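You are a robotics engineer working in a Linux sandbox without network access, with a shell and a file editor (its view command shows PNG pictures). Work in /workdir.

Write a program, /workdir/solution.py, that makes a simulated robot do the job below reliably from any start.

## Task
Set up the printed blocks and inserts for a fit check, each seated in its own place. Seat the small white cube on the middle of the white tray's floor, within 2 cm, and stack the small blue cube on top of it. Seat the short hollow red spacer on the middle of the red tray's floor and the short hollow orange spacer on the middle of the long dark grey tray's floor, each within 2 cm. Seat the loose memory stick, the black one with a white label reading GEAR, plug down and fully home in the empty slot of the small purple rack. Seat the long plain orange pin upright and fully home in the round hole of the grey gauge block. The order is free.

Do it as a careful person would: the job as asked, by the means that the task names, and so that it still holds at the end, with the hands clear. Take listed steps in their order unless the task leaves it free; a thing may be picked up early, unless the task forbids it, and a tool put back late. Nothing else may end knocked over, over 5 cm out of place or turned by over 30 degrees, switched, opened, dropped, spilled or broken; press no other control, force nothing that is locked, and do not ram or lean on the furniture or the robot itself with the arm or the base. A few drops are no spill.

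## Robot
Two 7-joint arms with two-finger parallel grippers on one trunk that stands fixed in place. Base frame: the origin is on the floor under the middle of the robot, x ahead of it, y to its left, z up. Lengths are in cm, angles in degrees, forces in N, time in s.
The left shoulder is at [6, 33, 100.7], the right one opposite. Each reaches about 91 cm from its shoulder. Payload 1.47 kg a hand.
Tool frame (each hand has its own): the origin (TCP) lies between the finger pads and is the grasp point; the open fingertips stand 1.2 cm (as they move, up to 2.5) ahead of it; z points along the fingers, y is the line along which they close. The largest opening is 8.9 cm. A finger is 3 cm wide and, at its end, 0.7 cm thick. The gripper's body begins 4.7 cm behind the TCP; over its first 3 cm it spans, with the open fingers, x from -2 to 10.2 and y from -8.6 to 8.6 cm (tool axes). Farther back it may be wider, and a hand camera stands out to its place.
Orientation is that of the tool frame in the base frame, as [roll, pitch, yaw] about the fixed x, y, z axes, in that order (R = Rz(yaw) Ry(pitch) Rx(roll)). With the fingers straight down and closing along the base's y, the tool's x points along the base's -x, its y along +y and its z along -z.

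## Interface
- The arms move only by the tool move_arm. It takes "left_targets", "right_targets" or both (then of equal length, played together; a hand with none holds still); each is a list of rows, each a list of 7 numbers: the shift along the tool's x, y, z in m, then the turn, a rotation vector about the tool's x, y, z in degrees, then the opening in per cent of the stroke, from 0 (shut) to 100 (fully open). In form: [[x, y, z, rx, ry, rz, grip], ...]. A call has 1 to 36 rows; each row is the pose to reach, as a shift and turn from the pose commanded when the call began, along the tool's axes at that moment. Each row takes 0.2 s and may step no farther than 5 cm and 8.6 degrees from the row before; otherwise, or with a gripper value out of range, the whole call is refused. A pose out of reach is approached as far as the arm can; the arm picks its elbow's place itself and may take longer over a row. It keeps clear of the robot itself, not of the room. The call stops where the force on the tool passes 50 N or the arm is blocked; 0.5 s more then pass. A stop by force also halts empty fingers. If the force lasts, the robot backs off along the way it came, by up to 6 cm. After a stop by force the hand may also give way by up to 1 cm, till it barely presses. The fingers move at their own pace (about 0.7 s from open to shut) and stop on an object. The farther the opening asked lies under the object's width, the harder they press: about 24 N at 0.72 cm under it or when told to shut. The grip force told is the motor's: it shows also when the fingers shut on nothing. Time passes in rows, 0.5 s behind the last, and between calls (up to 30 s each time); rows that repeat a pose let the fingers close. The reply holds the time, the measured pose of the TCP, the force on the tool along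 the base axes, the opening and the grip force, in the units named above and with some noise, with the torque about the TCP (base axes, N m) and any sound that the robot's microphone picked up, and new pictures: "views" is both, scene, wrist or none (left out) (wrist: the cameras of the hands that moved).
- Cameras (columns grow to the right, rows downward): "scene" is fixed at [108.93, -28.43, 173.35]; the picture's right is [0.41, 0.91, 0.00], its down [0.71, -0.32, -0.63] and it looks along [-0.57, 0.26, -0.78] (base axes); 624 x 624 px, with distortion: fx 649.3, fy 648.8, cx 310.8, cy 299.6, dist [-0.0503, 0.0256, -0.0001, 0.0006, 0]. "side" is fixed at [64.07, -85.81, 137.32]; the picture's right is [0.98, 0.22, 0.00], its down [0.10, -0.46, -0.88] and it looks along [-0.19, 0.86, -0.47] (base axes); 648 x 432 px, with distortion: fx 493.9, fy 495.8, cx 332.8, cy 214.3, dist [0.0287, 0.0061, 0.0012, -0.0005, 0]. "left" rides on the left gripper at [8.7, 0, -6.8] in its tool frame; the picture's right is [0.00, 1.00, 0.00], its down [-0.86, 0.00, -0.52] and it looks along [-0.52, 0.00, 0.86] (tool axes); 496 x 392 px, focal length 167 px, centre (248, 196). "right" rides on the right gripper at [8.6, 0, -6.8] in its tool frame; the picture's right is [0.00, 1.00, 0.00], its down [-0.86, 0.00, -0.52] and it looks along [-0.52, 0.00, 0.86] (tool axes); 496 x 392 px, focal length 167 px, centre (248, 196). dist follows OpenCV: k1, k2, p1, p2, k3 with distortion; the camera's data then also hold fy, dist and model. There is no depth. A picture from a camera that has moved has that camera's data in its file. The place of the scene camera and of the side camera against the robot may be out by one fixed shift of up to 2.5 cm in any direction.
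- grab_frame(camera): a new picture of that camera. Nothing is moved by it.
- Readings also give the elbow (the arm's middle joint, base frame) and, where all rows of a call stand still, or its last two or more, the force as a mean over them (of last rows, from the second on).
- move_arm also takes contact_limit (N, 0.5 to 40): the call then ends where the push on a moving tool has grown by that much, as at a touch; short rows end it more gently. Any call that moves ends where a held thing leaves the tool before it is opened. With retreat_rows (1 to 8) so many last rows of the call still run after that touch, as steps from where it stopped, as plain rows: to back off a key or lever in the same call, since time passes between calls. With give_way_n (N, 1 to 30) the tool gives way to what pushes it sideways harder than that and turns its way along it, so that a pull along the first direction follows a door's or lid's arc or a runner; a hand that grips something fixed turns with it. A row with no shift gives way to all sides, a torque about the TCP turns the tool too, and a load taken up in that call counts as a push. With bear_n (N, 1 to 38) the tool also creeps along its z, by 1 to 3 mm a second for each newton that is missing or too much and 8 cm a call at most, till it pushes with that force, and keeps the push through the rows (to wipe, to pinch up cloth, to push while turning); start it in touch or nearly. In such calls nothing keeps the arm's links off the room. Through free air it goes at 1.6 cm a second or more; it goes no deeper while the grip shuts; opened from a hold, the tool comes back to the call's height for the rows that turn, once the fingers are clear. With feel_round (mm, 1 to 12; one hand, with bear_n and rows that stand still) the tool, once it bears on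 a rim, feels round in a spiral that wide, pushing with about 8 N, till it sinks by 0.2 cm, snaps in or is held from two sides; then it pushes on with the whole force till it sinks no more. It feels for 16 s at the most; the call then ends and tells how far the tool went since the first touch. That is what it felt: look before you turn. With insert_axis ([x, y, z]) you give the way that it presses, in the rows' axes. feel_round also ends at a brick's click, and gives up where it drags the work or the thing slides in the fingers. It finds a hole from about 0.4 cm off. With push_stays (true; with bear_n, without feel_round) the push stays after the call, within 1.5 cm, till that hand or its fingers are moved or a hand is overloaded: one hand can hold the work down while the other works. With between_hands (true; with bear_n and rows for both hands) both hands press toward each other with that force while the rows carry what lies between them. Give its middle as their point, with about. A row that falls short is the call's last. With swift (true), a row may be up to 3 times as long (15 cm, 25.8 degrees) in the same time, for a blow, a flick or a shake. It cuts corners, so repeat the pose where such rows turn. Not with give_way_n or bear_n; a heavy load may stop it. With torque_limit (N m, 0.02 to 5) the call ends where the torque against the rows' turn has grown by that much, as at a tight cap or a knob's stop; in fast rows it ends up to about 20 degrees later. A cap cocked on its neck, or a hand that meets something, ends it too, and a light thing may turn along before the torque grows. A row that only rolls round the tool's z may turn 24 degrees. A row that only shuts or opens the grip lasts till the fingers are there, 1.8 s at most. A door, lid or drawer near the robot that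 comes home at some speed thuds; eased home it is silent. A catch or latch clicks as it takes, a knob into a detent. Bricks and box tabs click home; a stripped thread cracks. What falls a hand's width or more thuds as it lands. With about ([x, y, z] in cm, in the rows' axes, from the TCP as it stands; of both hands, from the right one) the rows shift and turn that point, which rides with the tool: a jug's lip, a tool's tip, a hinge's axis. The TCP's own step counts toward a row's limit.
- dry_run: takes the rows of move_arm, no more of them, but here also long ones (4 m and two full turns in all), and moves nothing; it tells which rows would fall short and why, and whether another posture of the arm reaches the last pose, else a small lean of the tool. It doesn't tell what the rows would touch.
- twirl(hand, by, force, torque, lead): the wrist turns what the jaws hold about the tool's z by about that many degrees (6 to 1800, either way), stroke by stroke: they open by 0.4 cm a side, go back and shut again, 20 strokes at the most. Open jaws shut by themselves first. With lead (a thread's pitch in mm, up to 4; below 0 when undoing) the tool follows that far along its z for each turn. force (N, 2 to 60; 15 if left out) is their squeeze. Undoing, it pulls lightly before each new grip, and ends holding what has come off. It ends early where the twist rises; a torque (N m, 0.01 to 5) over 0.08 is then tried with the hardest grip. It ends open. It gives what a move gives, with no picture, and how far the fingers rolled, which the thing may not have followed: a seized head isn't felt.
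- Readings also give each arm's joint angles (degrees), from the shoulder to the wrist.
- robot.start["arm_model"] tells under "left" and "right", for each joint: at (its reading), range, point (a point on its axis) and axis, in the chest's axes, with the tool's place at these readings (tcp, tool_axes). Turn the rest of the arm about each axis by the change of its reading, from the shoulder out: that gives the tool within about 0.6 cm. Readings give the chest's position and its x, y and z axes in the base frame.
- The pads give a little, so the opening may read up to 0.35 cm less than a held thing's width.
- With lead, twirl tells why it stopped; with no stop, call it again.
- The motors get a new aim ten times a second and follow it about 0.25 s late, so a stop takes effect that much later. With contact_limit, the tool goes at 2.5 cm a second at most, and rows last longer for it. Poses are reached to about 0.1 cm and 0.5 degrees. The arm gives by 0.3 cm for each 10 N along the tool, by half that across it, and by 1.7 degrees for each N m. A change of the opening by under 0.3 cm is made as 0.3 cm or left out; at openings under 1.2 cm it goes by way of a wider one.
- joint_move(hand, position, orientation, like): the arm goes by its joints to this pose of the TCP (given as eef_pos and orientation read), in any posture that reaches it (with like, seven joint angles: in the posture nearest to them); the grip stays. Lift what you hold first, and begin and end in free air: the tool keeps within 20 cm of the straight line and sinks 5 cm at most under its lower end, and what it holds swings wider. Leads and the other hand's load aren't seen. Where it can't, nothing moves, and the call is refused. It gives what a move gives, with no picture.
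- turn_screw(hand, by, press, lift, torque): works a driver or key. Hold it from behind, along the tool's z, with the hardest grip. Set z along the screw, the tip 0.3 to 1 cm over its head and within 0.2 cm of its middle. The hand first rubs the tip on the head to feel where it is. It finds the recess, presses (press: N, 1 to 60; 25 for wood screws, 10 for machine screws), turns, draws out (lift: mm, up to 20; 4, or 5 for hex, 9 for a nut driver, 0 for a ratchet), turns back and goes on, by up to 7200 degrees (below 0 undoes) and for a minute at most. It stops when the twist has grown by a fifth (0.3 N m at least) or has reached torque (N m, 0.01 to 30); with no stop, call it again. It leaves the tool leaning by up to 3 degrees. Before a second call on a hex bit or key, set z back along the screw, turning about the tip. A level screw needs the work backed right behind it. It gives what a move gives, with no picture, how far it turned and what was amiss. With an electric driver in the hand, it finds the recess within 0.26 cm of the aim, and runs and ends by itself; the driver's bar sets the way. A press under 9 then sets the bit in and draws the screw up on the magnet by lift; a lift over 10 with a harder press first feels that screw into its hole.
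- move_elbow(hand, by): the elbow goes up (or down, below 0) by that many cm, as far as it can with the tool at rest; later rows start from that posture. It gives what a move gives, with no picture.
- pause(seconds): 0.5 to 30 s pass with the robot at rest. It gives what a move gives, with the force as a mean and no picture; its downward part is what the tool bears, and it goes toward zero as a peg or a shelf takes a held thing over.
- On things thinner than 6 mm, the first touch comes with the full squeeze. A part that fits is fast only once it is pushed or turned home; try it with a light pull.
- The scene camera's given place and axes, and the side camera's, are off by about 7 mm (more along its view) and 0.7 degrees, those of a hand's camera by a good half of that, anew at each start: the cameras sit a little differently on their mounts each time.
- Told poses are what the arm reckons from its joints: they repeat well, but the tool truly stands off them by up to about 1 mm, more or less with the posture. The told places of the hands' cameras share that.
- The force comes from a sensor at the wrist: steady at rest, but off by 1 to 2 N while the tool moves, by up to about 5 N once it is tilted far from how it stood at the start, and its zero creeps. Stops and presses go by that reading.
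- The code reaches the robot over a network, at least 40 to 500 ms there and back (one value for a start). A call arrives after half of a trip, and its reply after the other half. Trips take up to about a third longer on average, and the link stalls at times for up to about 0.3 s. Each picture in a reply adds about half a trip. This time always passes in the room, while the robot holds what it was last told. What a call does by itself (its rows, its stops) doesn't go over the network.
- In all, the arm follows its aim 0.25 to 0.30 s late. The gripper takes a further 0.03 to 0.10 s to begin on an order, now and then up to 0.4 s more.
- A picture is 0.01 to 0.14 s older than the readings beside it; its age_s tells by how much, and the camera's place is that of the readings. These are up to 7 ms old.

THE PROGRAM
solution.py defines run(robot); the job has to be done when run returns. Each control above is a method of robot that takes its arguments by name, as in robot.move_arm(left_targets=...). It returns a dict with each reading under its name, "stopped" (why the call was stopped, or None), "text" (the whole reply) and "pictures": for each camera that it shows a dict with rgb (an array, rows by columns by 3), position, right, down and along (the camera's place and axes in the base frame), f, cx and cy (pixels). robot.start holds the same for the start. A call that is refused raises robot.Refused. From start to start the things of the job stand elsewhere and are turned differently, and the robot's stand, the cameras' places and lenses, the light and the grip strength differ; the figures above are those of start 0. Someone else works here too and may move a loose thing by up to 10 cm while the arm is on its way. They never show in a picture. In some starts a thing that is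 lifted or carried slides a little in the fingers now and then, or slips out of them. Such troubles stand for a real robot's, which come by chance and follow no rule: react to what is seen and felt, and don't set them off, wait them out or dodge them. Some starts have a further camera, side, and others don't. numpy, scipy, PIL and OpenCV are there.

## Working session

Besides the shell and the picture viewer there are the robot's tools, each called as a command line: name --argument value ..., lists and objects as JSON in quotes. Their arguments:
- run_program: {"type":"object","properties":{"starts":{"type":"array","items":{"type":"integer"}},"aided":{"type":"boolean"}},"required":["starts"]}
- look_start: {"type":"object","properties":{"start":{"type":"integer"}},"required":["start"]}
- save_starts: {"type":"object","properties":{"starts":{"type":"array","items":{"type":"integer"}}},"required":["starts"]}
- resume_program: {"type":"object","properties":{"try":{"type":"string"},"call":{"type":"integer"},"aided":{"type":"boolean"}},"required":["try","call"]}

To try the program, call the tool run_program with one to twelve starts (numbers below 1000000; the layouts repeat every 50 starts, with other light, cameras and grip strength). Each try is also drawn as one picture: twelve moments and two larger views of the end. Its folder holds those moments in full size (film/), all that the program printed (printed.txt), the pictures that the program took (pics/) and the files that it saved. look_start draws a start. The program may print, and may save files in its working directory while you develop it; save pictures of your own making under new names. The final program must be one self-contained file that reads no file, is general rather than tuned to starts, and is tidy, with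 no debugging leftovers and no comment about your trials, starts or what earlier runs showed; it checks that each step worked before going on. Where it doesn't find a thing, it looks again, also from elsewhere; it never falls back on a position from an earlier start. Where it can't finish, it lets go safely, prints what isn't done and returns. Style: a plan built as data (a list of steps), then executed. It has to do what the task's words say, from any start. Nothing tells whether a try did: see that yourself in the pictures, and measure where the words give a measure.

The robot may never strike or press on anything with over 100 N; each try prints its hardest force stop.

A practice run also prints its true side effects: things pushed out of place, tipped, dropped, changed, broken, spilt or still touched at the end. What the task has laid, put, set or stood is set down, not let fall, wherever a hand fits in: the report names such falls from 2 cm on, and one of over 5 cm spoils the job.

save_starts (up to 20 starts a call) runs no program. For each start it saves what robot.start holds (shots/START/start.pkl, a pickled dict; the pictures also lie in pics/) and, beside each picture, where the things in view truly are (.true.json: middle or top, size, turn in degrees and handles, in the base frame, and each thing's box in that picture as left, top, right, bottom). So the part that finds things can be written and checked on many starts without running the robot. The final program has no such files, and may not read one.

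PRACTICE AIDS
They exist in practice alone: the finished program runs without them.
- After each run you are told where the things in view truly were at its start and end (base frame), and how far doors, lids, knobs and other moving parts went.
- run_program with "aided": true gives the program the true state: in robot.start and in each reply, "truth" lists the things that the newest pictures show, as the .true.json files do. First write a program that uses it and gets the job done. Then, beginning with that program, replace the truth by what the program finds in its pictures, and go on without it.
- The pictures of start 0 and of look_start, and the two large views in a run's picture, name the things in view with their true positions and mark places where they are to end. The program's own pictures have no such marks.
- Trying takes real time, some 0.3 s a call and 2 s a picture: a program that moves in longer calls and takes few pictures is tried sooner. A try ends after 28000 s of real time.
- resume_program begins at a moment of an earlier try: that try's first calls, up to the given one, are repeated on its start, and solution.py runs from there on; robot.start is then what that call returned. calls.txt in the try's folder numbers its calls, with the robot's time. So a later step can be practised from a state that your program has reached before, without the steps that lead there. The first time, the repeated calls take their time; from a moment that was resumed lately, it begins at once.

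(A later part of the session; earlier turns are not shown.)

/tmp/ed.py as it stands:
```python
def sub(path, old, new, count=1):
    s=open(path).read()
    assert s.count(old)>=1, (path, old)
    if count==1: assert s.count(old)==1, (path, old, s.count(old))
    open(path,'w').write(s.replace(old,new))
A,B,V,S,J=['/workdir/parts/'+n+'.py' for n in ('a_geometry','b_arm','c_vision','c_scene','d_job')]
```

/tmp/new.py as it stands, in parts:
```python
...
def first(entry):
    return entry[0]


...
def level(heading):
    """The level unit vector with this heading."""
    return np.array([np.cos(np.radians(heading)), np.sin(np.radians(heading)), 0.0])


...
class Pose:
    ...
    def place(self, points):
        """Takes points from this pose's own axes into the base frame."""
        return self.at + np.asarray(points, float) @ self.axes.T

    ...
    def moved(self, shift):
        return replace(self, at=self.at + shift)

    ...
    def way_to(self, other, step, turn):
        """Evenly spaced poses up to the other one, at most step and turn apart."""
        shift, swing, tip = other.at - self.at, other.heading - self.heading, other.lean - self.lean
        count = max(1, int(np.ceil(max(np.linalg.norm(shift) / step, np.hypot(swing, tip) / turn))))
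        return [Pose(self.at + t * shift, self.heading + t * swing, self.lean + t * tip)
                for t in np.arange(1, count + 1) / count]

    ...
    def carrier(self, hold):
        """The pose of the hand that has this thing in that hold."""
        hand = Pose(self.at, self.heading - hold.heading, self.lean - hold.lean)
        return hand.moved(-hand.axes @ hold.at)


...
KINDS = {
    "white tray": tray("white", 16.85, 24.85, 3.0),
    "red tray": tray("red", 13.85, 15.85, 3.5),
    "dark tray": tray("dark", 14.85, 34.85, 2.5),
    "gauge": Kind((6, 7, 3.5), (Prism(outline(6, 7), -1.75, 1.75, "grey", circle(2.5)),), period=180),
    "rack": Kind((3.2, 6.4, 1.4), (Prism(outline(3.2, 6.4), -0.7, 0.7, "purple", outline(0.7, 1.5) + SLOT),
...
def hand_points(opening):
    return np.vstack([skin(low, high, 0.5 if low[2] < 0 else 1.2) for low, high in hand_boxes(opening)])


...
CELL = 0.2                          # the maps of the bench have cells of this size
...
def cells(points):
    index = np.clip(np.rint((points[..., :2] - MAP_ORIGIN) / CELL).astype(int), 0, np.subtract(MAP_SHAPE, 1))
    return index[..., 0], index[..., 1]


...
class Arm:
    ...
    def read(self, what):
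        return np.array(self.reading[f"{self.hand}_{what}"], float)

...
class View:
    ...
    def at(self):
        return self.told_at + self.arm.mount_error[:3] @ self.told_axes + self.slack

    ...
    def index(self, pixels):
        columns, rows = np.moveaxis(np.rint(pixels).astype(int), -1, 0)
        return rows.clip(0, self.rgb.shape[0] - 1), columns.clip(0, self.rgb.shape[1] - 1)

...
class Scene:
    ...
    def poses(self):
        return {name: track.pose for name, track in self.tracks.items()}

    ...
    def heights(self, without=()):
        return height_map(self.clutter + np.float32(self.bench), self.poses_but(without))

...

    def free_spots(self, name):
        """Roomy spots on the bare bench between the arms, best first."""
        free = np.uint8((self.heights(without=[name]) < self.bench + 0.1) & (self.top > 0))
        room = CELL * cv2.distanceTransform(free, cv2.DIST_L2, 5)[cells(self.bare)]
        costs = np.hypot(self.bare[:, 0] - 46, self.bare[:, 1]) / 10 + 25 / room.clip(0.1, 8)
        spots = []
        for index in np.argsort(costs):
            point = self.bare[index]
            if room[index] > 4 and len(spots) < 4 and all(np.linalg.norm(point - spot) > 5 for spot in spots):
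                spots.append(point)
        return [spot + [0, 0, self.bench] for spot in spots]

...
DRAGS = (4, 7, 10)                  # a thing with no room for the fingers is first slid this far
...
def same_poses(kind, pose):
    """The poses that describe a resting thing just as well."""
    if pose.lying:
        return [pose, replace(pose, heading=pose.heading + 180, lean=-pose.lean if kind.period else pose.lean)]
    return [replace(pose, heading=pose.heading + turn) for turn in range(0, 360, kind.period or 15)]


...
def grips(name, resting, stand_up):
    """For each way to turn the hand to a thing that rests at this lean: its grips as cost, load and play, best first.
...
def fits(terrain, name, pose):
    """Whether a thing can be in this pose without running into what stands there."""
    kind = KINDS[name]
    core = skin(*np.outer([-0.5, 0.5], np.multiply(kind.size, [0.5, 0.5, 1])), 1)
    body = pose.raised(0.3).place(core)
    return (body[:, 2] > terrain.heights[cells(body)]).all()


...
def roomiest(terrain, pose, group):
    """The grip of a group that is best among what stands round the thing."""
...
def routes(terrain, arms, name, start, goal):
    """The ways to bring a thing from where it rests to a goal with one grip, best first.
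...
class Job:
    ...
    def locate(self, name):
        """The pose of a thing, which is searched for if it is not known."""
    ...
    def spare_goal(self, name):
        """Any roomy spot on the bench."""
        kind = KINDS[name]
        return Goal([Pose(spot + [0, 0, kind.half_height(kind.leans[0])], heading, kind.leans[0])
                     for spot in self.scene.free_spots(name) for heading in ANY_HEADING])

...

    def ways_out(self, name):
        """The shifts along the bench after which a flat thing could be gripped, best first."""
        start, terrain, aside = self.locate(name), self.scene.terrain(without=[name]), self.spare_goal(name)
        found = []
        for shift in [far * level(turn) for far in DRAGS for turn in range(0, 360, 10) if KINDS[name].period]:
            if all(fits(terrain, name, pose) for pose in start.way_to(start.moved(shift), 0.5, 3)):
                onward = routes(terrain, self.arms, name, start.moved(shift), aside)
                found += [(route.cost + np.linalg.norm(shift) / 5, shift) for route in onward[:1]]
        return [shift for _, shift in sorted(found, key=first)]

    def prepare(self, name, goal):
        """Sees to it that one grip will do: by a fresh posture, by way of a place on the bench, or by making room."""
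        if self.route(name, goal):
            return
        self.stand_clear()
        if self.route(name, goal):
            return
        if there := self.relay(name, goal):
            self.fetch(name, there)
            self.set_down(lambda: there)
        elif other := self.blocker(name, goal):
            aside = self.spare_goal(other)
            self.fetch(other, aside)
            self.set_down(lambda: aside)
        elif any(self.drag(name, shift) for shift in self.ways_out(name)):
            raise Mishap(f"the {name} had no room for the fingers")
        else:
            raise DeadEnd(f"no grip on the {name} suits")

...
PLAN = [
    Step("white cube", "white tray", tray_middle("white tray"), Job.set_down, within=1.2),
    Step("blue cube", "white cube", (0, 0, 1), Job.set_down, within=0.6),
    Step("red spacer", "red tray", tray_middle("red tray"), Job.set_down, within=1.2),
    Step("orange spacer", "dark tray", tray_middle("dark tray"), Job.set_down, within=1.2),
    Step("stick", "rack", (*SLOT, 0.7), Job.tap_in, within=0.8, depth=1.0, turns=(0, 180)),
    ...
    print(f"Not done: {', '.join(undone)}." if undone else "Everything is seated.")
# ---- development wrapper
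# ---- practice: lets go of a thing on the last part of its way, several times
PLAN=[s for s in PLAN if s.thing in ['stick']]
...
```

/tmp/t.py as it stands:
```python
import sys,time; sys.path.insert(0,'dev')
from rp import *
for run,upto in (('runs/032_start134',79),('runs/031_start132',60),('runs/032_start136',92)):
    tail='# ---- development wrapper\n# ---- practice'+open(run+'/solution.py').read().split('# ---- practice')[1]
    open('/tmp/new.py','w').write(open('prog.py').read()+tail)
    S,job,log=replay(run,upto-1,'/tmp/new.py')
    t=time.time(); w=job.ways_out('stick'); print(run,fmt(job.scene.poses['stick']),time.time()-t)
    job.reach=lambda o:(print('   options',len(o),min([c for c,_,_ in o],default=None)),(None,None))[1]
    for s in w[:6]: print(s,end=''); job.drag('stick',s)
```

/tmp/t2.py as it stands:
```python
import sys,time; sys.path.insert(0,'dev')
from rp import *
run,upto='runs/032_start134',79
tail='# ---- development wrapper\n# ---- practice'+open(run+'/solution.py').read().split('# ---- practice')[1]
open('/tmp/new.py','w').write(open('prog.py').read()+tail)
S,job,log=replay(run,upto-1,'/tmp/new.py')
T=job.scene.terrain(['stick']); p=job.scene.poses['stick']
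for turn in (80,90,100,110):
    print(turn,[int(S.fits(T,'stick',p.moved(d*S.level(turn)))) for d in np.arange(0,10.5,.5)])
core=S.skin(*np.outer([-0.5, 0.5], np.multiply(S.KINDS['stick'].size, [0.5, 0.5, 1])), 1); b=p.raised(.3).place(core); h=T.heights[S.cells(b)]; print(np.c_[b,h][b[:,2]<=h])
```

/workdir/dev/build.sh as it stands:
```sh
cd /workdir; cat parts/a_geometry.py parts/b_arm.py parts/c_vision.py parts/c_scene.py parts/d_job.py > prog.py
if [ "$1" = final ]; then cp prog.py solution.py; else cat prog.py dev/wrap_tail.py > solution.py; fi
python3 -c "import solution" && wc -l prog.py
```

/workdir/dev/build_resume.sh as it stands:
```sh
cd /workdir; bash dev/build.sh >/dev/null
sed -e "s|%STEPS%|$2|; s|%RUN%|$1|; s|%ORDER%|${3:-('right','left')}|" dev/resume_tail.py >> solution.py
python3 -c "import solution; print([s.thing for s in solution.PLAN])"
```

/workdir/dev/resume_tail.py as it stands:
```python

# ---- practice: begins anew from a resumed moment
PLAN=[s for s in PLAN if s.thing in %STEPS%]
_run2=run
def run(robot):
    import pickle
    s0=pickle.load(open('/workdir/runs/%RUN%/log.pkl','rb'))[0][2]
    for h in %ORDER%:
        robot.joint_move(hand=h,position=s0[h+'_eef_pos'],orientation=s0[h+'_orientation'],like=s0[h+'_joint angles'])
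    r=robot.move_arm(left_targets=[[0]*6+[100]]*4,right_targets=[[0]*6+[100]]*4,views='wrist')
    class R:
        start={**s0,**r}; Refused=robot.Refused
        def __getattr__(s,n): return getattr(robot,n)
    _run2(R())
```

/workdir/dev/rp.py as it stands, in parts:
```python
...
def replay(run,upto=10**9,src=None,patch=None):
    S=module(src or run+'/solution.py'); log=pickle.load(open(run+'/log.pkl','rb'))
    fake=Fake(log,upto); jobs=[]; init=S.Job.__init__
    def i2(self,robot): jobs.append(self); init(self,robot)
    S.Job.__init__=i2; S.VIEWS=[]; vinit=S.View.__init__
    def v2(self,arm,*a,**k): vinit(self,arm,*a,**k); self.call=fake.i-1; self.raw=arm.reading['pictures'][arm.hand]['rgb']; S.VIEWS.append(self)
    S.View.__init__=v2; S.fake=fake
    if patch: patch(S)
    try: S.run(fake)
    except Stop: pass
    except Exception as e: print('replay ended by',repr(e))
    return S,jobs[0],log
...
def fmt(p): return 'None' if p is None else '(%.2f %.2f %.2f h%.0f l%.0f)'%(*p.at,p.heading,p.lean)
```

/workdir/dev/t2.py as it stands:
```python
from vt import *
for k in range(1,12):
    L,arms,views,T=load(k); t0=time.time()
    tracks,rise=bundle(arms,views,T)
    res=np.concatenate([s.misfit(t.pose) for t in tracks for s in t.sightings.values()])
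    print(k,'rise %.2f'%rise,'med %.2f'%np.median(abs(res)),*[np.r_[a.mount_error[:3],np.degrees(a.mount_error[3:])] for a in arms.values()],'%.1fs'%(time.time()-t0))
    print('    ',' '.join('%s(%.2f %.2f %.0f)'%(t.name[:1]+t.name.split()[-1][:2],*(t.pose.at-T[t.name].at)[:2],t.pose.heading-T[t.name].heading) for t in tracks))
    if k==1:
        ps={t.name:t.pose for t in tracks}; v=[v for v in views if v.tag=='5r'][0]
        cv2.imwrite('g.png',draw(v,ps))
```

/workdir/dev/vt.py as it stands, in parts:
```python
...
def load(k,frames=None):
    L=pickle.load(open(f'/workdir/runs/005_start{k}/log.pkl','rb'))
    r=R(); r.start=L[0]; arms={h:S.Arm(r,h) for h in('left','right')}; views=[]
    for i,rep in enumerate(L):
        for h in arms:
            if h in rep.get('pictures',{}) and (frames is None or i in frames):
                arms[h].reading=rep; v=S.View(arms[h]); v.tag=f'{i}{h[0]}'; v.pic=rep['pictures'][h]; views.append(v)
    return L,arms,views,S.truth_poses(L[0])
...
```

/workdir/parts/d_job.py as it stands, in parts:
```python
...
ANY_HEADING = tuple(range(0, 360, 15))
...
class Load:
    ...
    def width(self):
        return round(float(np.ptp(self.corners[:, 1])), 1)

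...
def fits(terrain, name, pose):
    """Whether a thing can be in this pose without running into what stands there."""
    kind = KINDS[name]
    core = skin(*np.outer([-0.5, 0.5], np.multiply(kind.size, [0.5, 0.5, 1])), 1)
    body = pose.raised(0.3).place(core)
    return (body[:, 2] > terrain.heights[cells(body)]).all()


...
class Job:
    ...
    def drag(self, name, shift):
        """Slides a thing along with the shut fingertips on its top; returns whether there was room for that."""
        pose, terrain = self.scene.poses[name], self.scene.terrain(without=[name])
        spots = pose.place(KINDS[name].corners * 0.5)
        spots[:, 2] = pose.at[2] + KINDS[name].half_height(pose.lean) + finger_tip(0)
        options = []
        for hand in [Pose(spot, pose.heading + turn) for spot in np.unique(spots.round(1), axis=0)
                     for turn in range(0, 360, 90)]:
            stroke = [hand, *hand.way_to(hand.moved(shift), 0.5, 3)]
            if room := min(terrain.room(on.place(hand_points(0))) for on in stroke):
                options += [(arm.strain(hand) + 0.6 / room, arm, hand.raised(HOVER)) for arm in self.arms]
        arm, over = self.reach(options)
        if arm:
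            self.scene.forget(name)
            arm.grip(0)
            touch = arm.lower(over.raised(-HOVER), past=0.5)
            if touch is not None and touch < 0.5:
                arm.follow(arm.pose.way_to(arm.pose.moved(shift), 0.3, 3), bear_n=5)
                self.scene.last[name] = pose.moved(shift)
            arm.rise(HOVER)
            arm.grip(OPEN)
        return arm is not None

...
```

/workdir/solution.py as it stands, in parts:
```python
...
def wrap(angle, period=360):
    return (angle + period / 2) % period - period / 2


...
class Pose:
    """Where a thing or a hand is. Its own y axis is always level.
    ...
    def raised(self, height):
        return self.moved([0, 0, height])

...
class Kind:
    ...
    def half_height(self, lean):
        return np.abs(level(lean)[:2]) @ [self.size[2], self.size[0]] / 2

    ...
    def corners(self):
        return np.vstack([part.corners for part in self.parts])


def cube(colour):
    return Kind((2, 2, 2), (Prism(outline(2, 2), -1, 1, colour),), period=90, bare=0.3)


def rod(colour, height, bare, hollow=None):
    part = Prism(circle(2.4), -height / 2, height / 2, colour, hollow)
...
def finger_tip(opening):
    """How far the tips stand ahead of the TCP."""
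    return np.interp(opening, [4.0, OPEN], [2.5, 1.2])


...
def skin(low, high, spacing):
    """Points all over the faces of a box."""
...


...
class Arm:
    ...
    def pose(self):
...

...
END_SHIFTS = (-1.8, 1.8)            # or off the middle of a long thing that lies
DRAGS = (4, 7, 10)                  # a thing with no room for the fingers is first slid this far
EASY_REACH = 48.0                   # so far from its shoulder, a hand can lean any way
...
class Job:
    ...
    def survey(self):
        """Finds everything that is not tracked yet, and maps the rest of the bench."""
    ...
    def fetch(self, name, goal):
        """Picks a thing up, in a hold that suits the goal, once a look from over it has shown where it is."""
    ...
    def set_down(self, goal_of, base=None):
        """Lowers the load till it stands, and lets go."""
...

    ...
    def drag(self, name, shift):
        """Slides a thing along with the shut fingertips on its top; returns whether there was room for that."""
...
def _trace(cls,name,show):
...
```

```bash
cd /workdir && cat >> /tmp/t2.py <<'E'
for d in (4,7,10):
    e=p.moved([0,d,0])
    print(d,[round(S.roomiest(T,q,g)[0],1) for q in S.same_poses(S.KINDS['stick'],e) for g in S.grips('stick',q.lean,False)])
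print(job.scene.free_spots('stick'))
q=p.moved([0,10,0]); g=S.grips('stick',90,False)[-1]
for c,l,pl in g:
    if pl==0.3:
        pts=q.carrier(l.hold).place(S.hand_points(l.width+.6)); h=T.widened[-1][S.cells(pts)]; bad=pts[:,2]<=h
        print(fmt(q.carrier(l.hold)),bad.sum(),np.c_[pts,h][bad][:2].tolist())
E
python3 /tmp/t2.py | tail -10 | cut -c1-250
```

```text
[]
4 [inf, inf, inf, inf, inf, inf, inf, inf, inf, inf]
7 [inf, inf, inf, inf, inf, inf, inf, inf, inf, inf]
10 [inf, inf, inf, inf, inf, inf, inf, inf, inf, inf]
[array([47.4 , -2.6 , 89.98]), array([40.4 ,  1.4 , 89.98]), array([40.4 ,  7.4 , 89.98]), array([48.4 , 18.4 , 89.98])]
(53.07 -6.80 92.36 h346 l0) 48 [[54.74025398285143, -4.228684007810199, 90.33583198131413, 92.97599029541016], [54.74025398285143, -4.228684007810199, 90.76916531464747, 92.97599029541016]]
(52.49 -6.66 92.36 h346 l0) 29 [[54.6431855472015, -4.204648226140469, 90.33583198131413, 92.97599029541016], [54.6431855472015, -4.204648226140469, 90.76916531464747, 92.97599029541016]]
(53.65 -6.95 92.36 h346 l0) 65 [[54.3519802402517, -4.1325408811312805, 90.33583198131413, 92.97599029541016], [54.3519802402517, -4.1325408811312805, 90.76916531464747, 92.97599029541016]]
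(52.00 -6.54 92.36 h346 l0) 10 [[54.32609384063994, -3.404990268242293, 90.33583198131413, 92.97599029541016], [54.32609384063994, -3.404990268242293, 90.76916531464747, 92.97599029541016]]
(54.14 -7.07 92.36 h346 l0) 84 [[54.3519802402517, -4.13254088113128, 90.33583198131413, 92.97599029541016], [54.3519802402517, -4.13254088113128, 90.76916531464747, 92.97599029541016]]
```

```bash
cd /workdir && python3 - <<'E'
exec(open('/tmp/ed.py').read())
sub(S,'''    def free_spots(self, name):
        """Roomy spots on the bare bench between the arms, best first."""
        free = np.uint8((self.heights(without=[name]) < self.bench + 0.1) & (self.top > 0))
        room = CELL * cv2.distanceTransform(free, cv2.DIST_L2, 5)[cells(self.bare)]
''','''    def openness(self, name, height):
        """A map of how far it is to the bench's edge, or to anything but this thing that reaches this height."""
        free = np.uint8((self.heights(without=[name]) < height) & (self.top > 0))
        return CELL * cv2.distanceTransform(free, cv2.DIST_L2, 5)

    def free_spots(self, name):
        """Roomy spots on the bare bench between the arms, best first."""
        room = self.openness(name, self.bench + 0.1)[cells(self.bare)]
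''')
s=open(J).read(); a=s.index('    def ways_out(self, name):'); b=s.index('    def prepare(self, name, goal):')
s=s[:a]+'''    def ways_out(self, name):
        """For a flat thing that cannot be gripped at all: the shifts that bring it into the open, best first."""
        kind, start, terrain = KINDS[name], self.locate(name), self.scene.terrain(without=[name])
        if not kind.period or routes(terrain, self.arms, name, start, self.spare_goal(name)):
            return []
        room, found = self.scene.openness(name, start.at[2]), []
        for far, shift in [(far, far * level(turn)) for far in DRAGS for turn in range(0, 360, 10)]:
            if all(fits(terrain, name, pose) for pose in start.way_to(start.moved(shift), 0.5, 3)):
                found.append((far / 10 - room[cells(start.place(kind.corners) + shift)].clip(0, 4).mean(), shift))
        return [shift for _, shift in sorted(found, key=first)[:8]]

'''+s[b:]
open(J,'w').write(s)
E
bash dev/build.sh; python3 /tmp/t.py | grep -v "^stick" | head -16; bash dev/build_resume.sh 032_start134 "['stick']"
```

```text
1816 prog.py
runs/032_start134 (53.07 -16.80 90.38 h256 l90) 0.08054542541503906
[ 0. 10.  0.]   options 0 None
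[0. 4. 0.]   options 0 None
[0. 7. 0.]   options 0 None
runs/031_start132 (53.19 -15.78 90.44 h265 l90) 0.08448529243469238
[ 3.5  -6.06  0.  ]   options 16 3.114221383684538
[ 2.39 -6.58  0.  ]   options 16 3.114221383684538
[ 4.5  -5.36  0.  ]   options 16 3.114221383684538
[ 3.42 -9.4   0.  ]   options 16 3.114221383684538
[ 1.74 -9.85  0.  ]   options 16 3.114221383684538
[ 2.57 -3.06  0.  ]   options 16 3.114221383684538
runs/032_start136 (50.55 -9.28 90.35 h46 l90) 0.07233738899230957
[6.89 1.22 0.  ]   options 16 3.0677704749546426
[7. 0. 0.]   options 16 3.0677704749546426
[6.06 3.5  0.  ]   options 8 3.0700844001367558
[6.58 2.39 0.  ]   options 12 3.068842264231094
['stick']
```

```bash
cd /workdir && bash dev/build_resume.sh 032_start136 "['stick']"
```

```text
['stick']
```

resume_program --try "032_start136" --call 93

```text
start 136: the program ran to its end; ended at 491 s after 112 calls; force stops 0; side effects: none; picture: runs/034_start136/film.png
truly, at the start (base frame, cm): printed test cube middle [37.6, -0.2, 91.0], turned -160.0 degrees; finished parts tray top [69.3, 3.4, 90.3], turned -80.0 degrees; printed test cube middle [45.6, -8.5, 91.0], turned 80.0 degrees; printed spacer middle [61.8, -43.7, 91.0], turned 140.0 degrees; scrap tray top [50.1, -29.6, 90.3], turned 31.0 degrees; printed spacer middle [50.9, -6.1, 91.0], turned -145.0 degrees; small prints tray top [58.1, 35.8, 90.3], turned 8.0 degrees; memory stick middle [49.1, 7.0, 93.9], turned -90.0 degrees; left rack slot top [50.0, -13.3, 90.4], turned -90.0 degrees; printed test pin middle [41.9, 9.4, 93.0], turned -169.0 degrees; gauge bore top [50.0, 8.0, 90.5], turned -90.0 degrees; bore gauge middle [50.0, 8.0, 91.7], turned -90.0 degrees; memory stick middle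 [50.0, -16.7, 93.0], turned -90.0 degrees; stick rack middle [50.0, -15.0, 90.7], turned -90.0 degrees; scrap tray middle [50.1, -29.6, 91.7], turned 31.0 degrees; small prints tray middle [58.1, 35.8, 91.2], turned 8.0 degrees
truly, at the end (base frame, cm): printed test cube middle [37.6, -0.2, 91.0], turned -160.0 degrees; finished parts tray top [69.3, 3.4, 90.3], turned -80.0 degrees; printed test cube middle [45.6, -8.5, 91.0], turned 80.0 degrees; printed spacer middle [61.8, -43.7, 91.0], turned 140.0 degrees; scrap tray top [50.1, -29.6, 90.3], turned 31.0 degrees; printed spacer middle [50.9, -6.0, 91.0], turned -144.0 degrees; small prints tray top [58.1, 35.8, 90.3], turned 8.0 degrees; memory stick middle [50.0, -13.3, 93.0], turned 90.0 degrees; left rack slot top [50.0, -13.3, 90.4], turned -90.0 degrees; printed test pin middle [41.9, 9.4, 93.0], turned -169.0 degrees; gauge bore top [50.0, 8.0, 90.5], turned -90.0 degrees; scrap tray middle [50.1, -29.6, 91.7], turned 31.0 degrees
truly, parts that move: printer print button slides from 0 (shut) to 2 (open) mm: -0 at the start, -0 to -0 on the way, -0 at the end; printer stop button slides from 0 (shut) to 2 (open) mm: -0 at the start, -0 to -0 on the way, -0 at the end; printer purge button slides from 0 (shut) to 2 (open) mm: -0 at the start, -0 to -0 on the way, -0 at the end; printer heat button slides from 0 (shut) to 2 (open) mm: -0 at the start, -0 to -0 on the way, -0 at the end; printer home button slides from 0 (shut) to 2 (open) mm: -0 at the start, -0 to -0 on the way, -0 at the end; printer bed out button slides from 0 (shut) to 2 (open) mm: -0 at the start, -0 to -0 on the way, -0 at the end; printer unload button slides from 0 (shut) to 2 (open) mm: -0 at the start, -0 to -0 on the way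, -0 at the end; printer load button slides from 0 (shut) to 2 (open) mm: -0 at the start, -0 to -0 on the way, -0 at the end
stick: no grip on the stick suits
Everything is seated.
```

```bash
cd /workdir && cut -c1-150 runs/034_start136/trace.txt | sed -n 1,40p
```

```text
13 discover bench 89.92 white tray:0.81 red tray:0.90 dark tray:0.86 gauge:0.81 rack:0.66
20 discover bench 89.90 pin:0.83 stick:0.38 white cube:0.62 blue cube:0.69 red spacer:0.83 orange spacer:0.76
23 discover bench 89.90 stick:0.51
23 route stick none
24 route stick none
24 relay stick None
24 blocker stick None
24 MISHAP perform no grip on the stick suits
27 check stick 0.75/0.58 (50.51 -9.41 90.29 h55 l90) n=8
27 check rack 0.73/0.73 (49.99 -15.04 90.60 h0 l0) n=9
40 discover bench 89.94 white tray:0.85 red tray:0.89 dark tray:0.88 gauge:0.80 rack:0.65
47 discover bench 89.93 pin:0.83 stick:0.40 white cube:0.59 blue cube:0.69 red spacer:0.75 orange spacer:0.77
50 discover bench 89.94 stick:0.51
50 route stick none
51 route stick none
52 relay stick (45.40 -1.60 90.34 h30 l90)
55 check stick 0.34/0.52 (50.47 -9.42 90.38 h54 l90) n=8
58 lower left -0.14
61 take stick left (50.77 -9.01 93.06 h-126 l40) hold (-1.33 0.00 -2.38 h0 l-130) play 0.3
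66 bring (45.40 -1.60 90.34 h210 l-90) hand (45.84 -1.35 93.01 h-150 l40) bench 89.98
67 lower left 0.05
71 check stick 0.83/0.82 (45.32 -1.70 90.34 h213 l-90) n=1
77 check stick 0.82/0.82 (45.34 -1.70 90.36 h213 l-90) n=2
80 lower right -0.13
83 take stick right (43.43 -2.94 92.91 h33 l50) hold (-0.49 0.00 -3.39 h0 l40) play 1.1
87 check rack 0.64/0.64 (49.96 -15.05 90.78 h-0 l0) n=8
89 bring (49.96 -13.35 93.08 h180 l0) hand (47.40 -13.35 95.36 h180 l-40) bench 90.08
91 lower right 0.04
92 lower right -0.01
96 check stick 0.79/0.68 (49.98 -13.35 93.08 h179 l0) n=1
100 lower right None
105 check stick 0.68/0.60 (49.98 -13.38 93.08 h178 l0) n=1
108 check stick 0.63/0.55 (50.00 -13.31 93.09 h179 l0) n=2
108 check rack 0.73/0.73 (49.96 -15.04 90.78 h0 l0) n=9
110 cpu 61
```

```bash
cd /workdir && python3 - <<'E'
exec(open('/tmp/ed.py').read())
s=open(J).read(); a=s.index('    def ways_out(self, name):'); b=s.index('    def prepare(self, name, goal):')
s=s[:a]+'''    def ways_out(self, name):
        """The shifts by which a flat thing down on the bench could be slid more into the open, best first."""
        kind, start, terrain = KINDS[name], self.locate(name), self.scene.terrain(without=[name])
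        if not kind.period or start.at[2] > self.scene.bench + 2:
            return []
        room, corners, found = self.scene.openness(name, start.at[2]).clip(0, 4), start.place(kind.corners), []
        for far, shift in [(far, far * level(turn)) for far in DRAGS for turn in range(0, 360, 10)]:
            cost = far / 10 + np.mean(room[cells(corners)] - room[cells(corners + shift)])
            if cost < 0 and all(fits(terrain, name, pose) for pose in start.way_to(start.moved(shift), 0.5, 3)):
                found.append((cost, shift))
        return [shift for _, shift in sorted(found, key=first)[:8]]

'''+s[b:]
open(J,'w').write(s)
sub(J,'''DRAGS = (4, 7, 10)                  #''','''DRAGS = (4, 7)                      #''')
E
bash dev/build_resume.sh 032_start136 "['stick']"; cat >> solution.py <<'E'
_relay=Job.relay; _n=[1]
def _r(self,*a):
    if _n[0]: _n[0]=0; return None
    return _relay(self,*a)
Job.relay=_r
_trace(Job,'drag',lambda s,r,n,sh:'%s %s'%(sh,r))
E
```

```text
['stick']
```

resume_program --try "032_start136" --call 93

```text
start 136: the program ran to its end; ended at 515 s after 113 calls; force stops 0; side effects: none; picture: runs/035_start136/film.png
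truly, at the start (base frame, cm): printed test cube middle [37.6, -0.2, 91.0], turned -160.0 degrees; finished parts tray top [69.3, 3.4, 90.3], turned -80.0 degrees; printed test cube middle [45.6, -8.5, 91.0], turned 80.0 degrees; printed spacer middle [61.8, -43.7, 91.0], turned 140.0 degrees; scrap tray top [50.1, -29.6, 90.3], turned 31.0 degrees; printed spacer middle [50.9, -6.1, 91.0], turned -145.0 degrees; small prints tray top [58.1, 35.8, 90.3], turned 8.0 degrees; memory stick middle [49.1, 7.0, 93.9], turned -90.0 degrees; left rack slot top [50.0, -13.3, 90.4], turned -90.0 degrees; printed test pin middle [41.9, 9.4, 93.0], turned -169.0 degrees; gauge bore top [50.0, 8.0, 90.5], turned -90.0 degrees; bore gauge middle [50.0, 8.0, 91.7], turned -90.0 degrees; memory stick middle [50.0, -16.7, 93.0], turned -90.0 degrees; stick rack middle [50.0, -15.0, 90.7], turned -90.0 degrees; scrap tray middle [50.1, -29.6, 91.7], turned 31.0 degrees; small prints tray middle [58.1, 35.8, 91.2], turned 8.0 degrees
truly, at the end (base frame, cm): printed test cube middle [37.6, -0.2, 91.0], turned -160.0 degrees; finished parts tray top [69.3, 3.4, 90.3], turned -80.0 degrees; printed test cube middle [45.6, -8.5, 91.0], turned 80.0 degrees; printed spacer middle [61.8, -43.7, 91.0], turned 140.0 degrees; scrap tray top [50.1, -29.6, 90.3], turned 31.0 degrees; printed spacer middle [51.0, -5.9, 91.0], turned -146.0 degrees; small prints tray top [58.1, 35.8, 90.3], turned 8.0 degrees; memory stick middle [50.0, -13.5, 93.0], turned 91.0 degrees; left rack slot top [50.0, -13.4, 90.4], turned -90.0 degrees; printed test pin middle [41.9, 9.4, 93.0], turned -169.0 degrees; gauge bore top [50.0, 8.0, 90.5], turned -90.0 degrees; scrap tray middle [50.1, -29.6, 91.7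], turned 31.0 degrees
truly, parts that move: printer print button slides from 0 (shut) to 2 (open) mm: -0 at the start, -0 to -0 on the way, -0 at the end; dryer start button slides from 0 (shut) to 2 (open) mm: -0 at the start, -0 to -0 on the way, -0 at the end; dryer lid turns from 0 (shut) to 105 (open) degrees: -0 at the start, -0 to -0 on the way, -0 at the end; printer purge button slides from 0 (shut) to 2 (open) mm: -0 at the start, -0 to -0 on the way, -0 at the end; printer heat button slides from 0 (shut) to 2 (open) mm: -0 at the start, -0 to -0 on the way, -0 at the end; printer home button slides from 0 (shut) to 2 (open) mm: -0 at the start, -0 to -0 on the way, -0 at the end; printer bed out button slides from 0 (shut) to 2 (open) mm: -0 at the start, -0 to -0 on the way, -0 at the end; printer unload button slides from 0 (shut) to 2 (open) mm: -0 at the start, -0 to -0 on the way, -0 at the end
stick: no grip on the stick suits
stick: stopped in row 7 (right hand): the held thing left the tool; the commanded pose is now the measured one
Everything is seated.
```

```bash
cd /workdir && cut -c1-150 runs/035_start136/trace.txt | sed -n 3,40p | grep -v discover
```

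```text
28 route stick none
29 route stick none
29 blocker stick None
29 drag [6.57784835 2.394141   0.        ] False
29 drag [6.06217783 3.5        0.        ] False
29 drag [3.46410162 2.         0.        ] False
29 drag [3.06417777 2.57115044 0.        ] False
29 MISHAP perform no grip on the stick suits
32 check stick 0.77/0.60 (50.53 -9.47 90.35 h57 l90) n=7
32 check rack 0.74/0.74 (49.95 -15.04 90.65 h0 l0) n=7
55 route stick none
56 route stick none
57 relay stick (45.40 -1.60 90.35 h30 l90)
60 check stick 0.30/0.44 (50.46 -9.41 90.37 h54 l90) n=8
63 lower left -0.15
66 take stick left (50.87 -8.85 93.09 h-126 l30) hold (-0.75 0.00 -2.70 h0 l-120) play 1.1
71 bring (45.40 -1.60 90.35 h210 l-90) hand (46.01 -1.25 93.06 h-150 l30) bench 89.97
72 lower left 0.15
76 check stick 0.79/0.79 (45.53 -1.93 90.35 h213 l-90) n=1
81 check stick 0.80/0.80 (45.56 -1.95 90.36 h213 l-90) n=2
84 lower right -0.16
87 take stick right (43.64 -3.18 92.92 h33 l50) hold (-0.49 0.00 -3.39 h0 l40) play 1.1
91 check rack 0.56/0.33 (49.96 -15.05 90.76 h0 l0) n=8
93 MISHAP bring stopped in row 7 (right hand): the held thing left the tool; the commanded pose is now the measured one
101 check rack 0.60/0.61 (49.96 -15.05 90.77 h0 l0) n=9
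107 find stick 0.55 (50.00 -13.40 93.07 h-2 l0) n=2
110 check stick 0.64/0.55 (50.00 -13.40 93.07 h-1 l0) n=3
110 check rack 0.73/0.73 (49.95 -15.05 90.77 h0 l0) n=10
111 cpu 77
```

```bash
cd /workdir && grep -h "left the tool" runs/007_start2/printed.txt runs/023_start153/printed.txt | cut -c1-80; grep -B4 "left the tool" runs/023_start153/trace.txt | cut -c1-130; cat > /tmp/t3.py <<'E'
import sys; sys.path.insert(0,'dev')
from rp import *
log=pickle.load(open('runs/035_start136/log.pkl','rb'))
for i in range(86,96):
    n,kw,r=log[i]
    if n=='move_arm':
        h='left' if 'left_targets' in kw else 'right'; print(i,len(kw[h+'_targets']),r['time'],r[h+'_eef_pos'],r[h+'_orientation'],r[h+'_ft_force'],r[h+'_grip_width'],r['stopped'] and 'STOP')
print(np.round(np.array(log[93][1]['right_targets'])*[100,100,100,1,1,1,1],2)); print(log[93][2]['text'][:300])
E
python3 /tmp/t3.py
```

```text
orange spacer: the left hand was stopped: stopped in row 7 (left hand): the held
stick: the left hand was stopped: stopped in row 3 (left hand): the held thing l
stick: stopped in row 36 (left hand): the held thing left the tool; the commande
97 check orange spacer 0.86/0.85 (48.28 45.49 91.29 h329 l0) n=1
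101 check stick 0.82/0.82 (54.14 6.99 93.84 h-0 l90) n=8
104 lower left -0.2
107 take stick left (51.86 6.99 96.40 h-0 l50) hold (-0.49 0.00 -3.39 h0 l40) play 1.1
109 MISHAP bring stopped in row 36 (left hand): the held thing left the tool; the commanded pose is now the measured one
86 2 469.8 [43.59, -3.21, 94.25] [-179.5, -50.0, 32.4] [-0.7, 0.2, -0.1] 1.79 None
88 36 477.9 [47.39, -13.35, 101.85] [-179.8, 5.8, 179.9] [-0.4, 0.0, -0.3] 1.79 None
89 7 479.9 [47.41, -13.33, 101.79] [179.9, 40.2, 180.0] [-0.3, 0.1, 0.0] 1.79 None
90 1 480.8 [47.43, -13.32, 101.8] [179.9, 40.2, 180.0] [-0.3, 0.2, 0.0] 1.79 None
92 7 483.6 [47.36, -13.36, 98.29] [179.9, 40.2, -179.9] [-0.2, 0.0, -0.1] 0.34 STOP
93 2 484.7 [47.37, -13.37, 98.3] [179.9, 40.2, 180.0] [-0.2, 0.0, 0.1] 0.34 None
94 1 485.8 [47.37, -13.37, 98.3] [179.9, 40.2, 180.0] [-0.3, 0.0, 0.0] 0.91 None
95 7 487.9 [47.34, -13.39, 105.04] [179.8, 40.2, 180.0] [-0.4, 0.1, 0.1] 0.91 None
[[0.   0.   0.   0.   0.   0.   3.38]
 [0.   0.   0.   0.   0.   0.   3.38]]
time: 484.7
left_eef_pos: [27.25, 52.1, 119.89]
left_orientation: [179.8, -9.6, -0.1]
left_ft_force: [0.0, 0.1, 0.0]
left_mean force: [0.07, 0.07, -0.12]
left_torque: [-0.04, 0.0, 0.01]
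left_grip_width: 8.85
left_grasp_force: 0.0
left_joint angles: [-32.9, -37.0, -8.5, 112.1, 1.3, 97.3, -39.9]
left_
```

```bash
cd /workdir && cat > /tmp/t2.py <<'E'
import sys,time; sys.path.insert(0,'dev')
from rp import *
run='runs/035_start136'
src=open(run+'/solution.py').read().split('# ---- development wrapper')[0]
open('/tmp/new.py','w').write(src+"\nPLAN=[s for s in PLAN if s.thing=='stick']\nJob.relay=lambda *a:None\n")
log=pickle.load(open(run+'/log.pkl','rb'))
S,job,log=replay(run,29,'/tmp/new.py')
T=job.scene.terrain(['stick']); p=job.scene.poses['stick']; print(fmt(p),job.scene.bench)
i,j=S.cells(np.array([[44,-18],[58,-2]]))
print(np.int32(job.scene.clutter[i[0]:i[1]:5,j[0]:j[1]:5]))
E
python3 /tmp/t2.py | cut -c1-250
```

```text
stick: no grip on the stick suits
(50.53 -9.44 90.35 h57 l90) 89.95388558257238
[[0 0 0 0 0 0 0 0 0 0 0 0 0 0 0 0]
 [0 0 0 0 0 0 0 0 0 0 0 0 0 0 0 0]
 [0 0 0 0 0 0 0 0 0 0 0 0 0 0 0 0]
 [0 0 0 0 0 0 0 0 0 0 0 0 0 0 0 0]
 [0 0 0 0 0 0 0 0 0 0 0 0 0 0 0 0]
 [0 0 0 0 0 0 0 0 0 0 0 0 0 0 0 0]
 [0 0 0 0 0 0 0 0 0 0 0 0 0 0 0 0]
 [0 0 0 0 0 0 0 0 0 0 0 0 0 0 0 0]
 [0 0 0 0 0 0 0 0 0 0 0 0 0 0 0 0]
 [0 0 0 0 0 0 0 0 0 0 0 0 0 0 0 0]
 [0 0 0 0 0 0 0 0 0 0 0 0 0 0 0 0]
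 [0 0 0 0 0 0 0 0 0 0 0 0 0 0 0 0]
 [0 0 0 0 0 0 0 0 0 0 0 0 0 0 0 0]
 [0 0 0 0 0 0 0 0 0 0 0 0 0 0 0 0]]
```

```bash
cd /workdir && python3 - <<'E'
exec(open('/tmp/ed.py').read())
sub(A,'''        return np.vstack([part.corners for part in self.parts])
''','''        return np.vstack([part.corners for part in self.parts])

    @cached_property
    def core(self):
        """Points all along it, at half its width."""
        half = np.multiply(self.size, [0.25, 0.25, 0.5])
        return skin(-half, half, 0.8)
''')
sub(J,'''    kind = KINDS[name]
    core = skin(*np.outer([-0.5, 0.5], np.multiply(kind.size, [0.5, 0.5, 1])), 1)
    body = pose.raised(0.3).place(core)
''','''    body = pose.raised(0.3).place(KINDS[name].core)
''')
s=open(J).read(); a=s.index('        pose, terrain = self.scene.poses[name], self.scene.terrain(without=[name])\n        spots'); b=s.index('            stroke = [hand, *hand')
s=s[:a]+'''        kind, pose, terrain = KINDS[name], self.scene.poses[name], self.scene.terrain(without=[name])
        spots = np.unique(pose.place(kind.core * [1, 1, 0.5])[:, :2].round(1), axis=0)
        height, options = pose.at[2] + kind.half_height(pose.lean) + finger_tip(0), []
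        for hand in [Pose(np.append(spot, height), heading) for spot in spots for heading in ANY_HEADING[::2]]:
'''+s[b:]
open(J,'w').write(s)
E
sed -n '/def drag/,/return arm is not None/p' parts/d_job.py; bash dev/build_resume.sh 032_start136 "['stick']"; cat >> solution.py <<'E'
_relay=Job.relay; _n=[1]
def _r(self,*a):
    if _n[0]: _n[0]=0; return None
    return _relay(self,*a)
Job.relay=_r
_trace(Job,'drag',lambda s,r,n,sh:'%s %s'%(sh,r))
E
```

```text
    def drag(self, name, shift):
        """Slides a thing along with the shut fingertips on its top; returns whether there was room for that."""
        kind, pose, terrain = KINDS[name], self.scene.poses[name], self.scene.terrain(without=[name])
        spots = np.unique(pose.place(kind.core * [1, 1, 0.5])[:, :2].round(1), axis=0)
        height, options = pose.at[2] + kind.half_height(pose.lean) + finger_tip(0), []
        for hand in [Pose(np.append(spot, height), heading) for spot in spots for heading in ANY_HEADING[::2]]:
            stroke = [hand, *hand.way_to(hand.moved(shift), 0.5, 3)]
            if room := min(terrain.room(on.place(hand_points(0))) for on in stroke):
                options += [(arm.strain(hand) + 0.6 / room, arm, hand.raised(HOVER)) for arm in self.arms]
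        arm, over = self.reach(options)
        if arm:
            self.scene.forget(name)
            arm.grip(0)
            touch = arm.lower(over.raised(-HOVER), past=0.5)
            if touch is not None and touch < 0.5:
                arm.follow(arm.pose.way_to(arm.pose.moved(shift), 0.3, 3), bear_n=5)
                self.scene.last[name] = pose.moved(shift)
            arm.rise(HOVER)
            arm.grip(OPEN)
        return arm is not None
['stick']
```

resume_program --try "032_start136" --call 93

```text
start 136: the program ran to its end; ended at 438 s after 101 calls; force stops 0; side effects: none; picture: runs/036_start136/film.png
truly, at the start (base frame, cm): printed test cube middle [37.6, -0.2, 91.0], turned -160.0 degrees; finished parts tray top [69.3, 3.4, 90.3], turned -80.0 degrees; printed test cube middle [45.6, -8.5, 91.0], turned 80.0 degrees; printed spacer middle [61.8, -43.7, 91.0], turned 140.0 degrees; scrap tray top [50.1, -29.6, 90.3], turned 31.0 degrees; printed spacer middle [50.9, -6.1, 91.0], turned -145.0 degrees; small prints tray top [58.1, 35.8, 90.3], turned 8.0 degrees; memory stick middle [49.1, 7.0, 93.9], turned -90.0 degrees; left rack slot top [50.0, -13.3, 90.4], turned -90.0 degrees; printed test pin middle [41.9, 9.4, 93.0], turned -169.0 degrees; gauge bore top [50.0, 8.0, 90.5], turned -90.0 degrees; bore gauge middle [50.0, 8.0, 91.7], turned -90.0 degrees; memory stick middle [50.0, -16.7, 93.0], turned -90.0 degrees; stick rack middle [50.0, -15.0, 90.7], turned -90.0 degrees; scrap tray middle [50.1, -29.6, 91.7], turned 31.0 degrees; small prints tray middle [58.1, 35.8, 91.2], turned 8.0 degrees
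truly, at the end (base frame, cm): printed test cube middle [37.6, -0.2, 91.0], turned -160.0 degrees; finished parts tray top [69.3, 3.4, 90.3], turned -80.0 degrees; printed test cube middle [45.6, -8.5, 91.0], turned 80.0 degrees; printed spacer middle [61.8, -43.7, 91.0], turned 140.0 degrees; scrap tray top [50.1, -29.6, 90.3], turned 31.0 degrees; printed spacer middle [50.8, -5.9, 91.0], turned -145.0 degrees; small prints tray top [58.1, 35.8, 90.3], turned 8.0 degrees; memory stick middle [49.9, -13.2, 93.0], turned 90.0 degrees; left rack slot top [49.9, -13.3, 90.4], turned -89.0 degrees; printed test pin middle [41.9, 9.4, 93.0], turned -169.0 degrees; gauge bore top [50.0, 8.0, 90.5], turned -90.0 degrees; scrap tray middle [50.1, -29.6, 91.7], turned 31.0 degrees
truly, parts that move: printer print button slides from 0 (shut) to 2 (open) mm: -0 at the start, -0 to -0 on the way, -0 at the end
stick: the stick had no room for the fingers
Everything is seated.
```

```bash
cd /workdir && cut -c1-150 runs/036_start136/trace.txt | sed -n 3,20p | grep -v discover; cat > /tmp/t3.py <<'E'
import sys; sys.path.insert(0,'dev')
from rp import *
log=pickle.load(open('runs/036_start136/log.pkl','rb'))
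for i in range(20,45):
    n,kw,r=log[i]
    if n=='move_arm' and ('bear_n' in kw or 'contact_limit' in kw):
        h='left' if 'left_targets' in kw else 'right'; print(i,[k for k in kw if 'targets' not in k],r[h+'_eef_pos'],r[h+'_ft_force'],r['stopped'] and 'STOP')
E
python3 /tmp/t3.py
```

```text
24 route stick none
25 route stick none
25 blocker stick None
29 lower right 0.96
31 drag [6.89365427 1.21553724 0.        ] True
31 MISHAP perform the stick had no room for the fingers
34 check rack 0.69/0.70 (49.96 -15.04 90.61 h-0 l0) n=7
40 find stick 0.43/0.51 (50.43 -9.61 91.25 h57 l68) n=2
40 route stick none
41 route stick none
42 relay stick (45.40 -1.60 90.31 h30 l90)
45 check stick 0.57/0.41 (50.40 -9.60 91.27 h56 l68) n=3
48 lower left -0.02
51 take stick left (50.79 -9.02 93.04 h-124 l30) hold (-0.75 0.00 -2.70 h0 l-120) play 0.3
54 hold_seen stick (-0.75 0.00 -2.70 h0 l-120) -> (-0.84 0.00 -2.61 h0 l-120)
56 bring (45.40 -1.60 90.31 h210 l-90) hand (45.90 -1.31 92.99 h-150 l30) bench 89.92
57 lower left 0.21
28 ['contact_limit'] [50.91, -9.75, 94.16] [-0.5, 0.1, 0.5] STOP
```

```bash
cd /workdir && cat > /tmp/t3.py <<'E'
import sys; sys.path.insert(0,'dev')
from rp import *
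log=pickle.load(open('runs/036_start136/log.pkl','rb'))
for i in range(26,31):
    n,kw,r=log[i]
    if n=='move_arm':
        h='right'; print(i,len(kw[h+'_targets']),r['time'],r[h+'_eef_pos'],r[h+'_orientation'],r[h+'_ft_force'],r[h+'_torque'],r[h+'_grip_width'],r['stopped'])
print(np.round(np.array(log[28][1]['right_targets'])[:,2]*100,2))
E
python3 /tmp/t3.py; grep -n "TRUE" runs/032_start136/trace.txt | cut -c1-100
```

```text
26 20 292.3 [50.82, -9.61, 99.98] [-180.0, 0.2, 0.0] [-0.3, 0.3, -0.5] [-0.05, -0.05, 0.01] 8.89 None
27 1 293.8 [50.8, -9.64, 99.99] [-180.0, 0.2, 0.0] [0.1, 0.2, -0.5] [-0.02, 0.02, 0.01] 0.0 None
28 31 297.8 [50.91, -9.75, 94.16] [180.0, 0.2, 0.0] [-0.5, 0.1, 0.5] [-0.02, -0.04, 0.01] 0.0 stopped in row 17 (right hand): the force on the tool changed by as much as was asked; the commanded pose now lies on the row's line, as far along as the tool got
29 7 299.9 [50.89, -9.72, 101.16] [-179.9, 0.1, 0.0] [-0.1, 0.1, -0.6] [-0.02, -0.01, 0.0] 0.0 None
30 1 301.3 [50.89, -9.71, 101.16] [180.0, 0.1, 0.0] [0.0, 0.4, -0.3] [-0.06, 0.0, 0.0] 8.89 None
[0.48 0.96 1.45 1.93 2.41 2.89 3.38 3.86 4.34 4.82 5.3  5.79 5.87 5.94 6.02 6.1  6.18 6.26 6.34 6.42 6.5  6.58 6.65 6.73 6.81 6.89 6.97 7.05 7.13 7.21 7.29]
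7:45 TRUE {'centre': [62.0, -9.4, 90.4], 'yaw': 16.0, 'tilt': 90}
8:45 TRUE {'centre': [50.0, -16.7, 93.0], 'yaw': -90.0, 'tilt': 0}
19:78 TRUE {'centre': [50.6, -9.3, 90.4], 'yaw': -45.0, 'tilt': 90}
20:78 TRUE {'centre': [50.0, -16.7, 93.0], 'yaw': -90.0, 'tilt': 0}
```

```bash
cd /workdir && bash dev/build.sh && cat >> solution.py <<'E'

# ---- practice: drags
def _run(robot):
    job=Job(robot); job.survey()
    aside=job.spare_goal('stick'); job.fetch('stick',aside); job.set_down(lambda:aside)
    for name,turn in (('stick',0),('stick',90),('stick',215),('blue cube',0),('blue cube',135)):
        p=job.locate(name); T=job.scene.terrain([name])
        for t in (turn,turn+180):
            sh=4*level(p.heading+t)
            if all(fits(T,name,q) for q in p.way_to(p.moved(1.5*sh),.5,3)) and job.drag(name,sh):
                q=job.locate(name); print(name,t,'asked',sh.round(1),'got',(q.at-p.at).round(1),'turn %.0f'%wrap(q.heading-p.heading,90)); break
E
```

```text
1819 prog.py
```

run_program --starts '[136]' --aided true

```text
start 136: the program ran to its end; ended at 233 s after 105 calls; force stops 0; side effects: none; picture: runs/037_start136/film.png
truly, at the start (base frame, cm): printed test cube middle [37.6, -0.2, 91.0], turned -160.0 degrees; finished parts tray top [69.3, 3.4, 90.3], turned -80.0 degrees; printed test cube middle [45.6, -8.5, 91.0], turned 80.0 degrees; printed spacer middle [61.8, -43.7, 91.0], turned 140.0 degrees; scrap tray top [50.1, -29.6, 90.3], turned 31.0 degrees; printed spacer middle [50.9, -6.1, 91.0], turned -145.0 degrees; small prints tray top [58.1, 35.8, 90.3], turned 8.0 degrees; memory stick middle [49.1, 7.0, 93.9], turned -90.0 degrees; left rack slot top [50.0, -13.3, 90.4], turned -90.0 degrees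; printed test pin middle [41.9, 9.4, 93.0], turned -169.0 degrees; gauge bore top [50.0, 8.0, 90.5], turned -90.0 degrees; bore gauge middle [50.0, 8.0, 91.7], turned -90.0 degrees; memory stick middle [50.0, -16.7, 93.0], turned -90.0 degrees; stick rack middle [50.0, -15.0, 90.7], turned -90.0 degrees; scrap tray middle [50.1, -29.6, 91.7], turned 31.0 degrees; small prints tray middle [58.1, 35.8, 91.2], turned 8.0 degrees
truly, at the end (base frame, cm): printed test cube middle [37.6, -0.2, 91.0], turned -160.0 degrees; finished parts tray top [69.3, 3.4, 90.3], turned -80.0 degrees; printed test cube middle [42.8, -6.8, 91.0], turned 80.0 degrees; printed spacer middle [61.8, -43.7, 91.0], turned 140.0 degrees; scrap tray top [50.1, -29.6, 90.3], turned 31.0 degrees; printed spacer middle [50.9, -6.1, 91.0], turned -145.0 degrees; small prints tray top [58.1, 35.8, 90.3], turned 8.0 degrees; memory stick middle [53.3, 21.0, 90.4], turned -90.0 degrees; left rack slot top [50.0, -13.3, 90.4], turned -90.0 degrees; printed test pin middle [41.9, 9.4, 93.0], turned -169.0 degrees; gauge bore top [50.0, 8.0, 90.5], turned -90.0 degrees; memory stick middle [50.0, -16.7, 93.0], turned -90.0 degrees; stick rack middle [50.0, -15.0, 90.7], turned -90.0 degrees; bore gauge middle [50.0, 8.0, 91.7], turned -90.0 degrees; scrap tray middle [50.1, -29.6, 91.7], turned 31.0 degrees; finished parts tray middle [69.3, 3.4, 91.5], turned -80.0 degrees
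truly, parts that move: printer print button slides from 0 (shut) to 2 (open) mm: -0 at the start, -0 to -0 on the way, -0 at the end; printer power switch turns from -12 (shut) to 12 (open) degrees: 12 at the start, 12 to 12 on the way, 12 at the end; spool turntable turns from 0 (shut) to 360 (open) degrees: 0 at the start, 0 to 0 on the way, 0 at the end
stick 0 asked [ 4. -0.  0.] got [ 3.9 -0.1  0. ] turn 0
stick 90 asked [0. 4. 0.] got [ 0.  4. -0.] turn 0
stick 215 asked [-3.3 -2.3  0. ] got [-3.2 -2.2 -0. ] turn 0
blue cube 0 asked [0.6 4.  0. ] got [ 0.6  4.  -0. ] turn -2
blue cube 135 asked [-3.3 -2.3  0. ] got [-3.3 -2.3 -0. ] turn 0
```

```bash
cd /workdir; bash dev/build.sh; cat dev/tilts.py; for r in runs/*_start*; do if grep -q "^pin: \(test drop\|stopped\|the left hand was\|the right hand was\)" $r/printed.txt 2>/dev/null; then echo $r; fi; done | tr '\n' ' '
```

```text
1819 prog.py
import pickle,sys,numpy as np
for d in sys.argv[1:]:
    L=pickle.load(open(d+'/log.pkl','rb')); out=[]
    for i,(n,kw,r) in enumerate(L):
        if isinstance(r,dict) and r.get('pictures') and r.get('truth'):
            S=sorted([t for t in r['truth'] if t['name']=='memory stick' and t.get('tilt',0)<80],key=lambda t:-t['centre'][1])
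            R=[t for t in r['truth'] if 'left rack slot' in t['name']]
            if S and R and abs(S[0]['centre'][1]-R[0]['top'][1])<2: out.append('%d:%d%s'%(i,S[0]['tilt'],'h' if S[0]['centre'][2]>94 else ''))
    print(d[5:],*out)
runs/013_start105 runs/013_start106 runs/013_start107 runs/013_start64 runs/014_start105 runs/014_start106 runs/014_start107 runs/014_start108 runs/014_start109 runs/024_start21 runs/024_start28 
```

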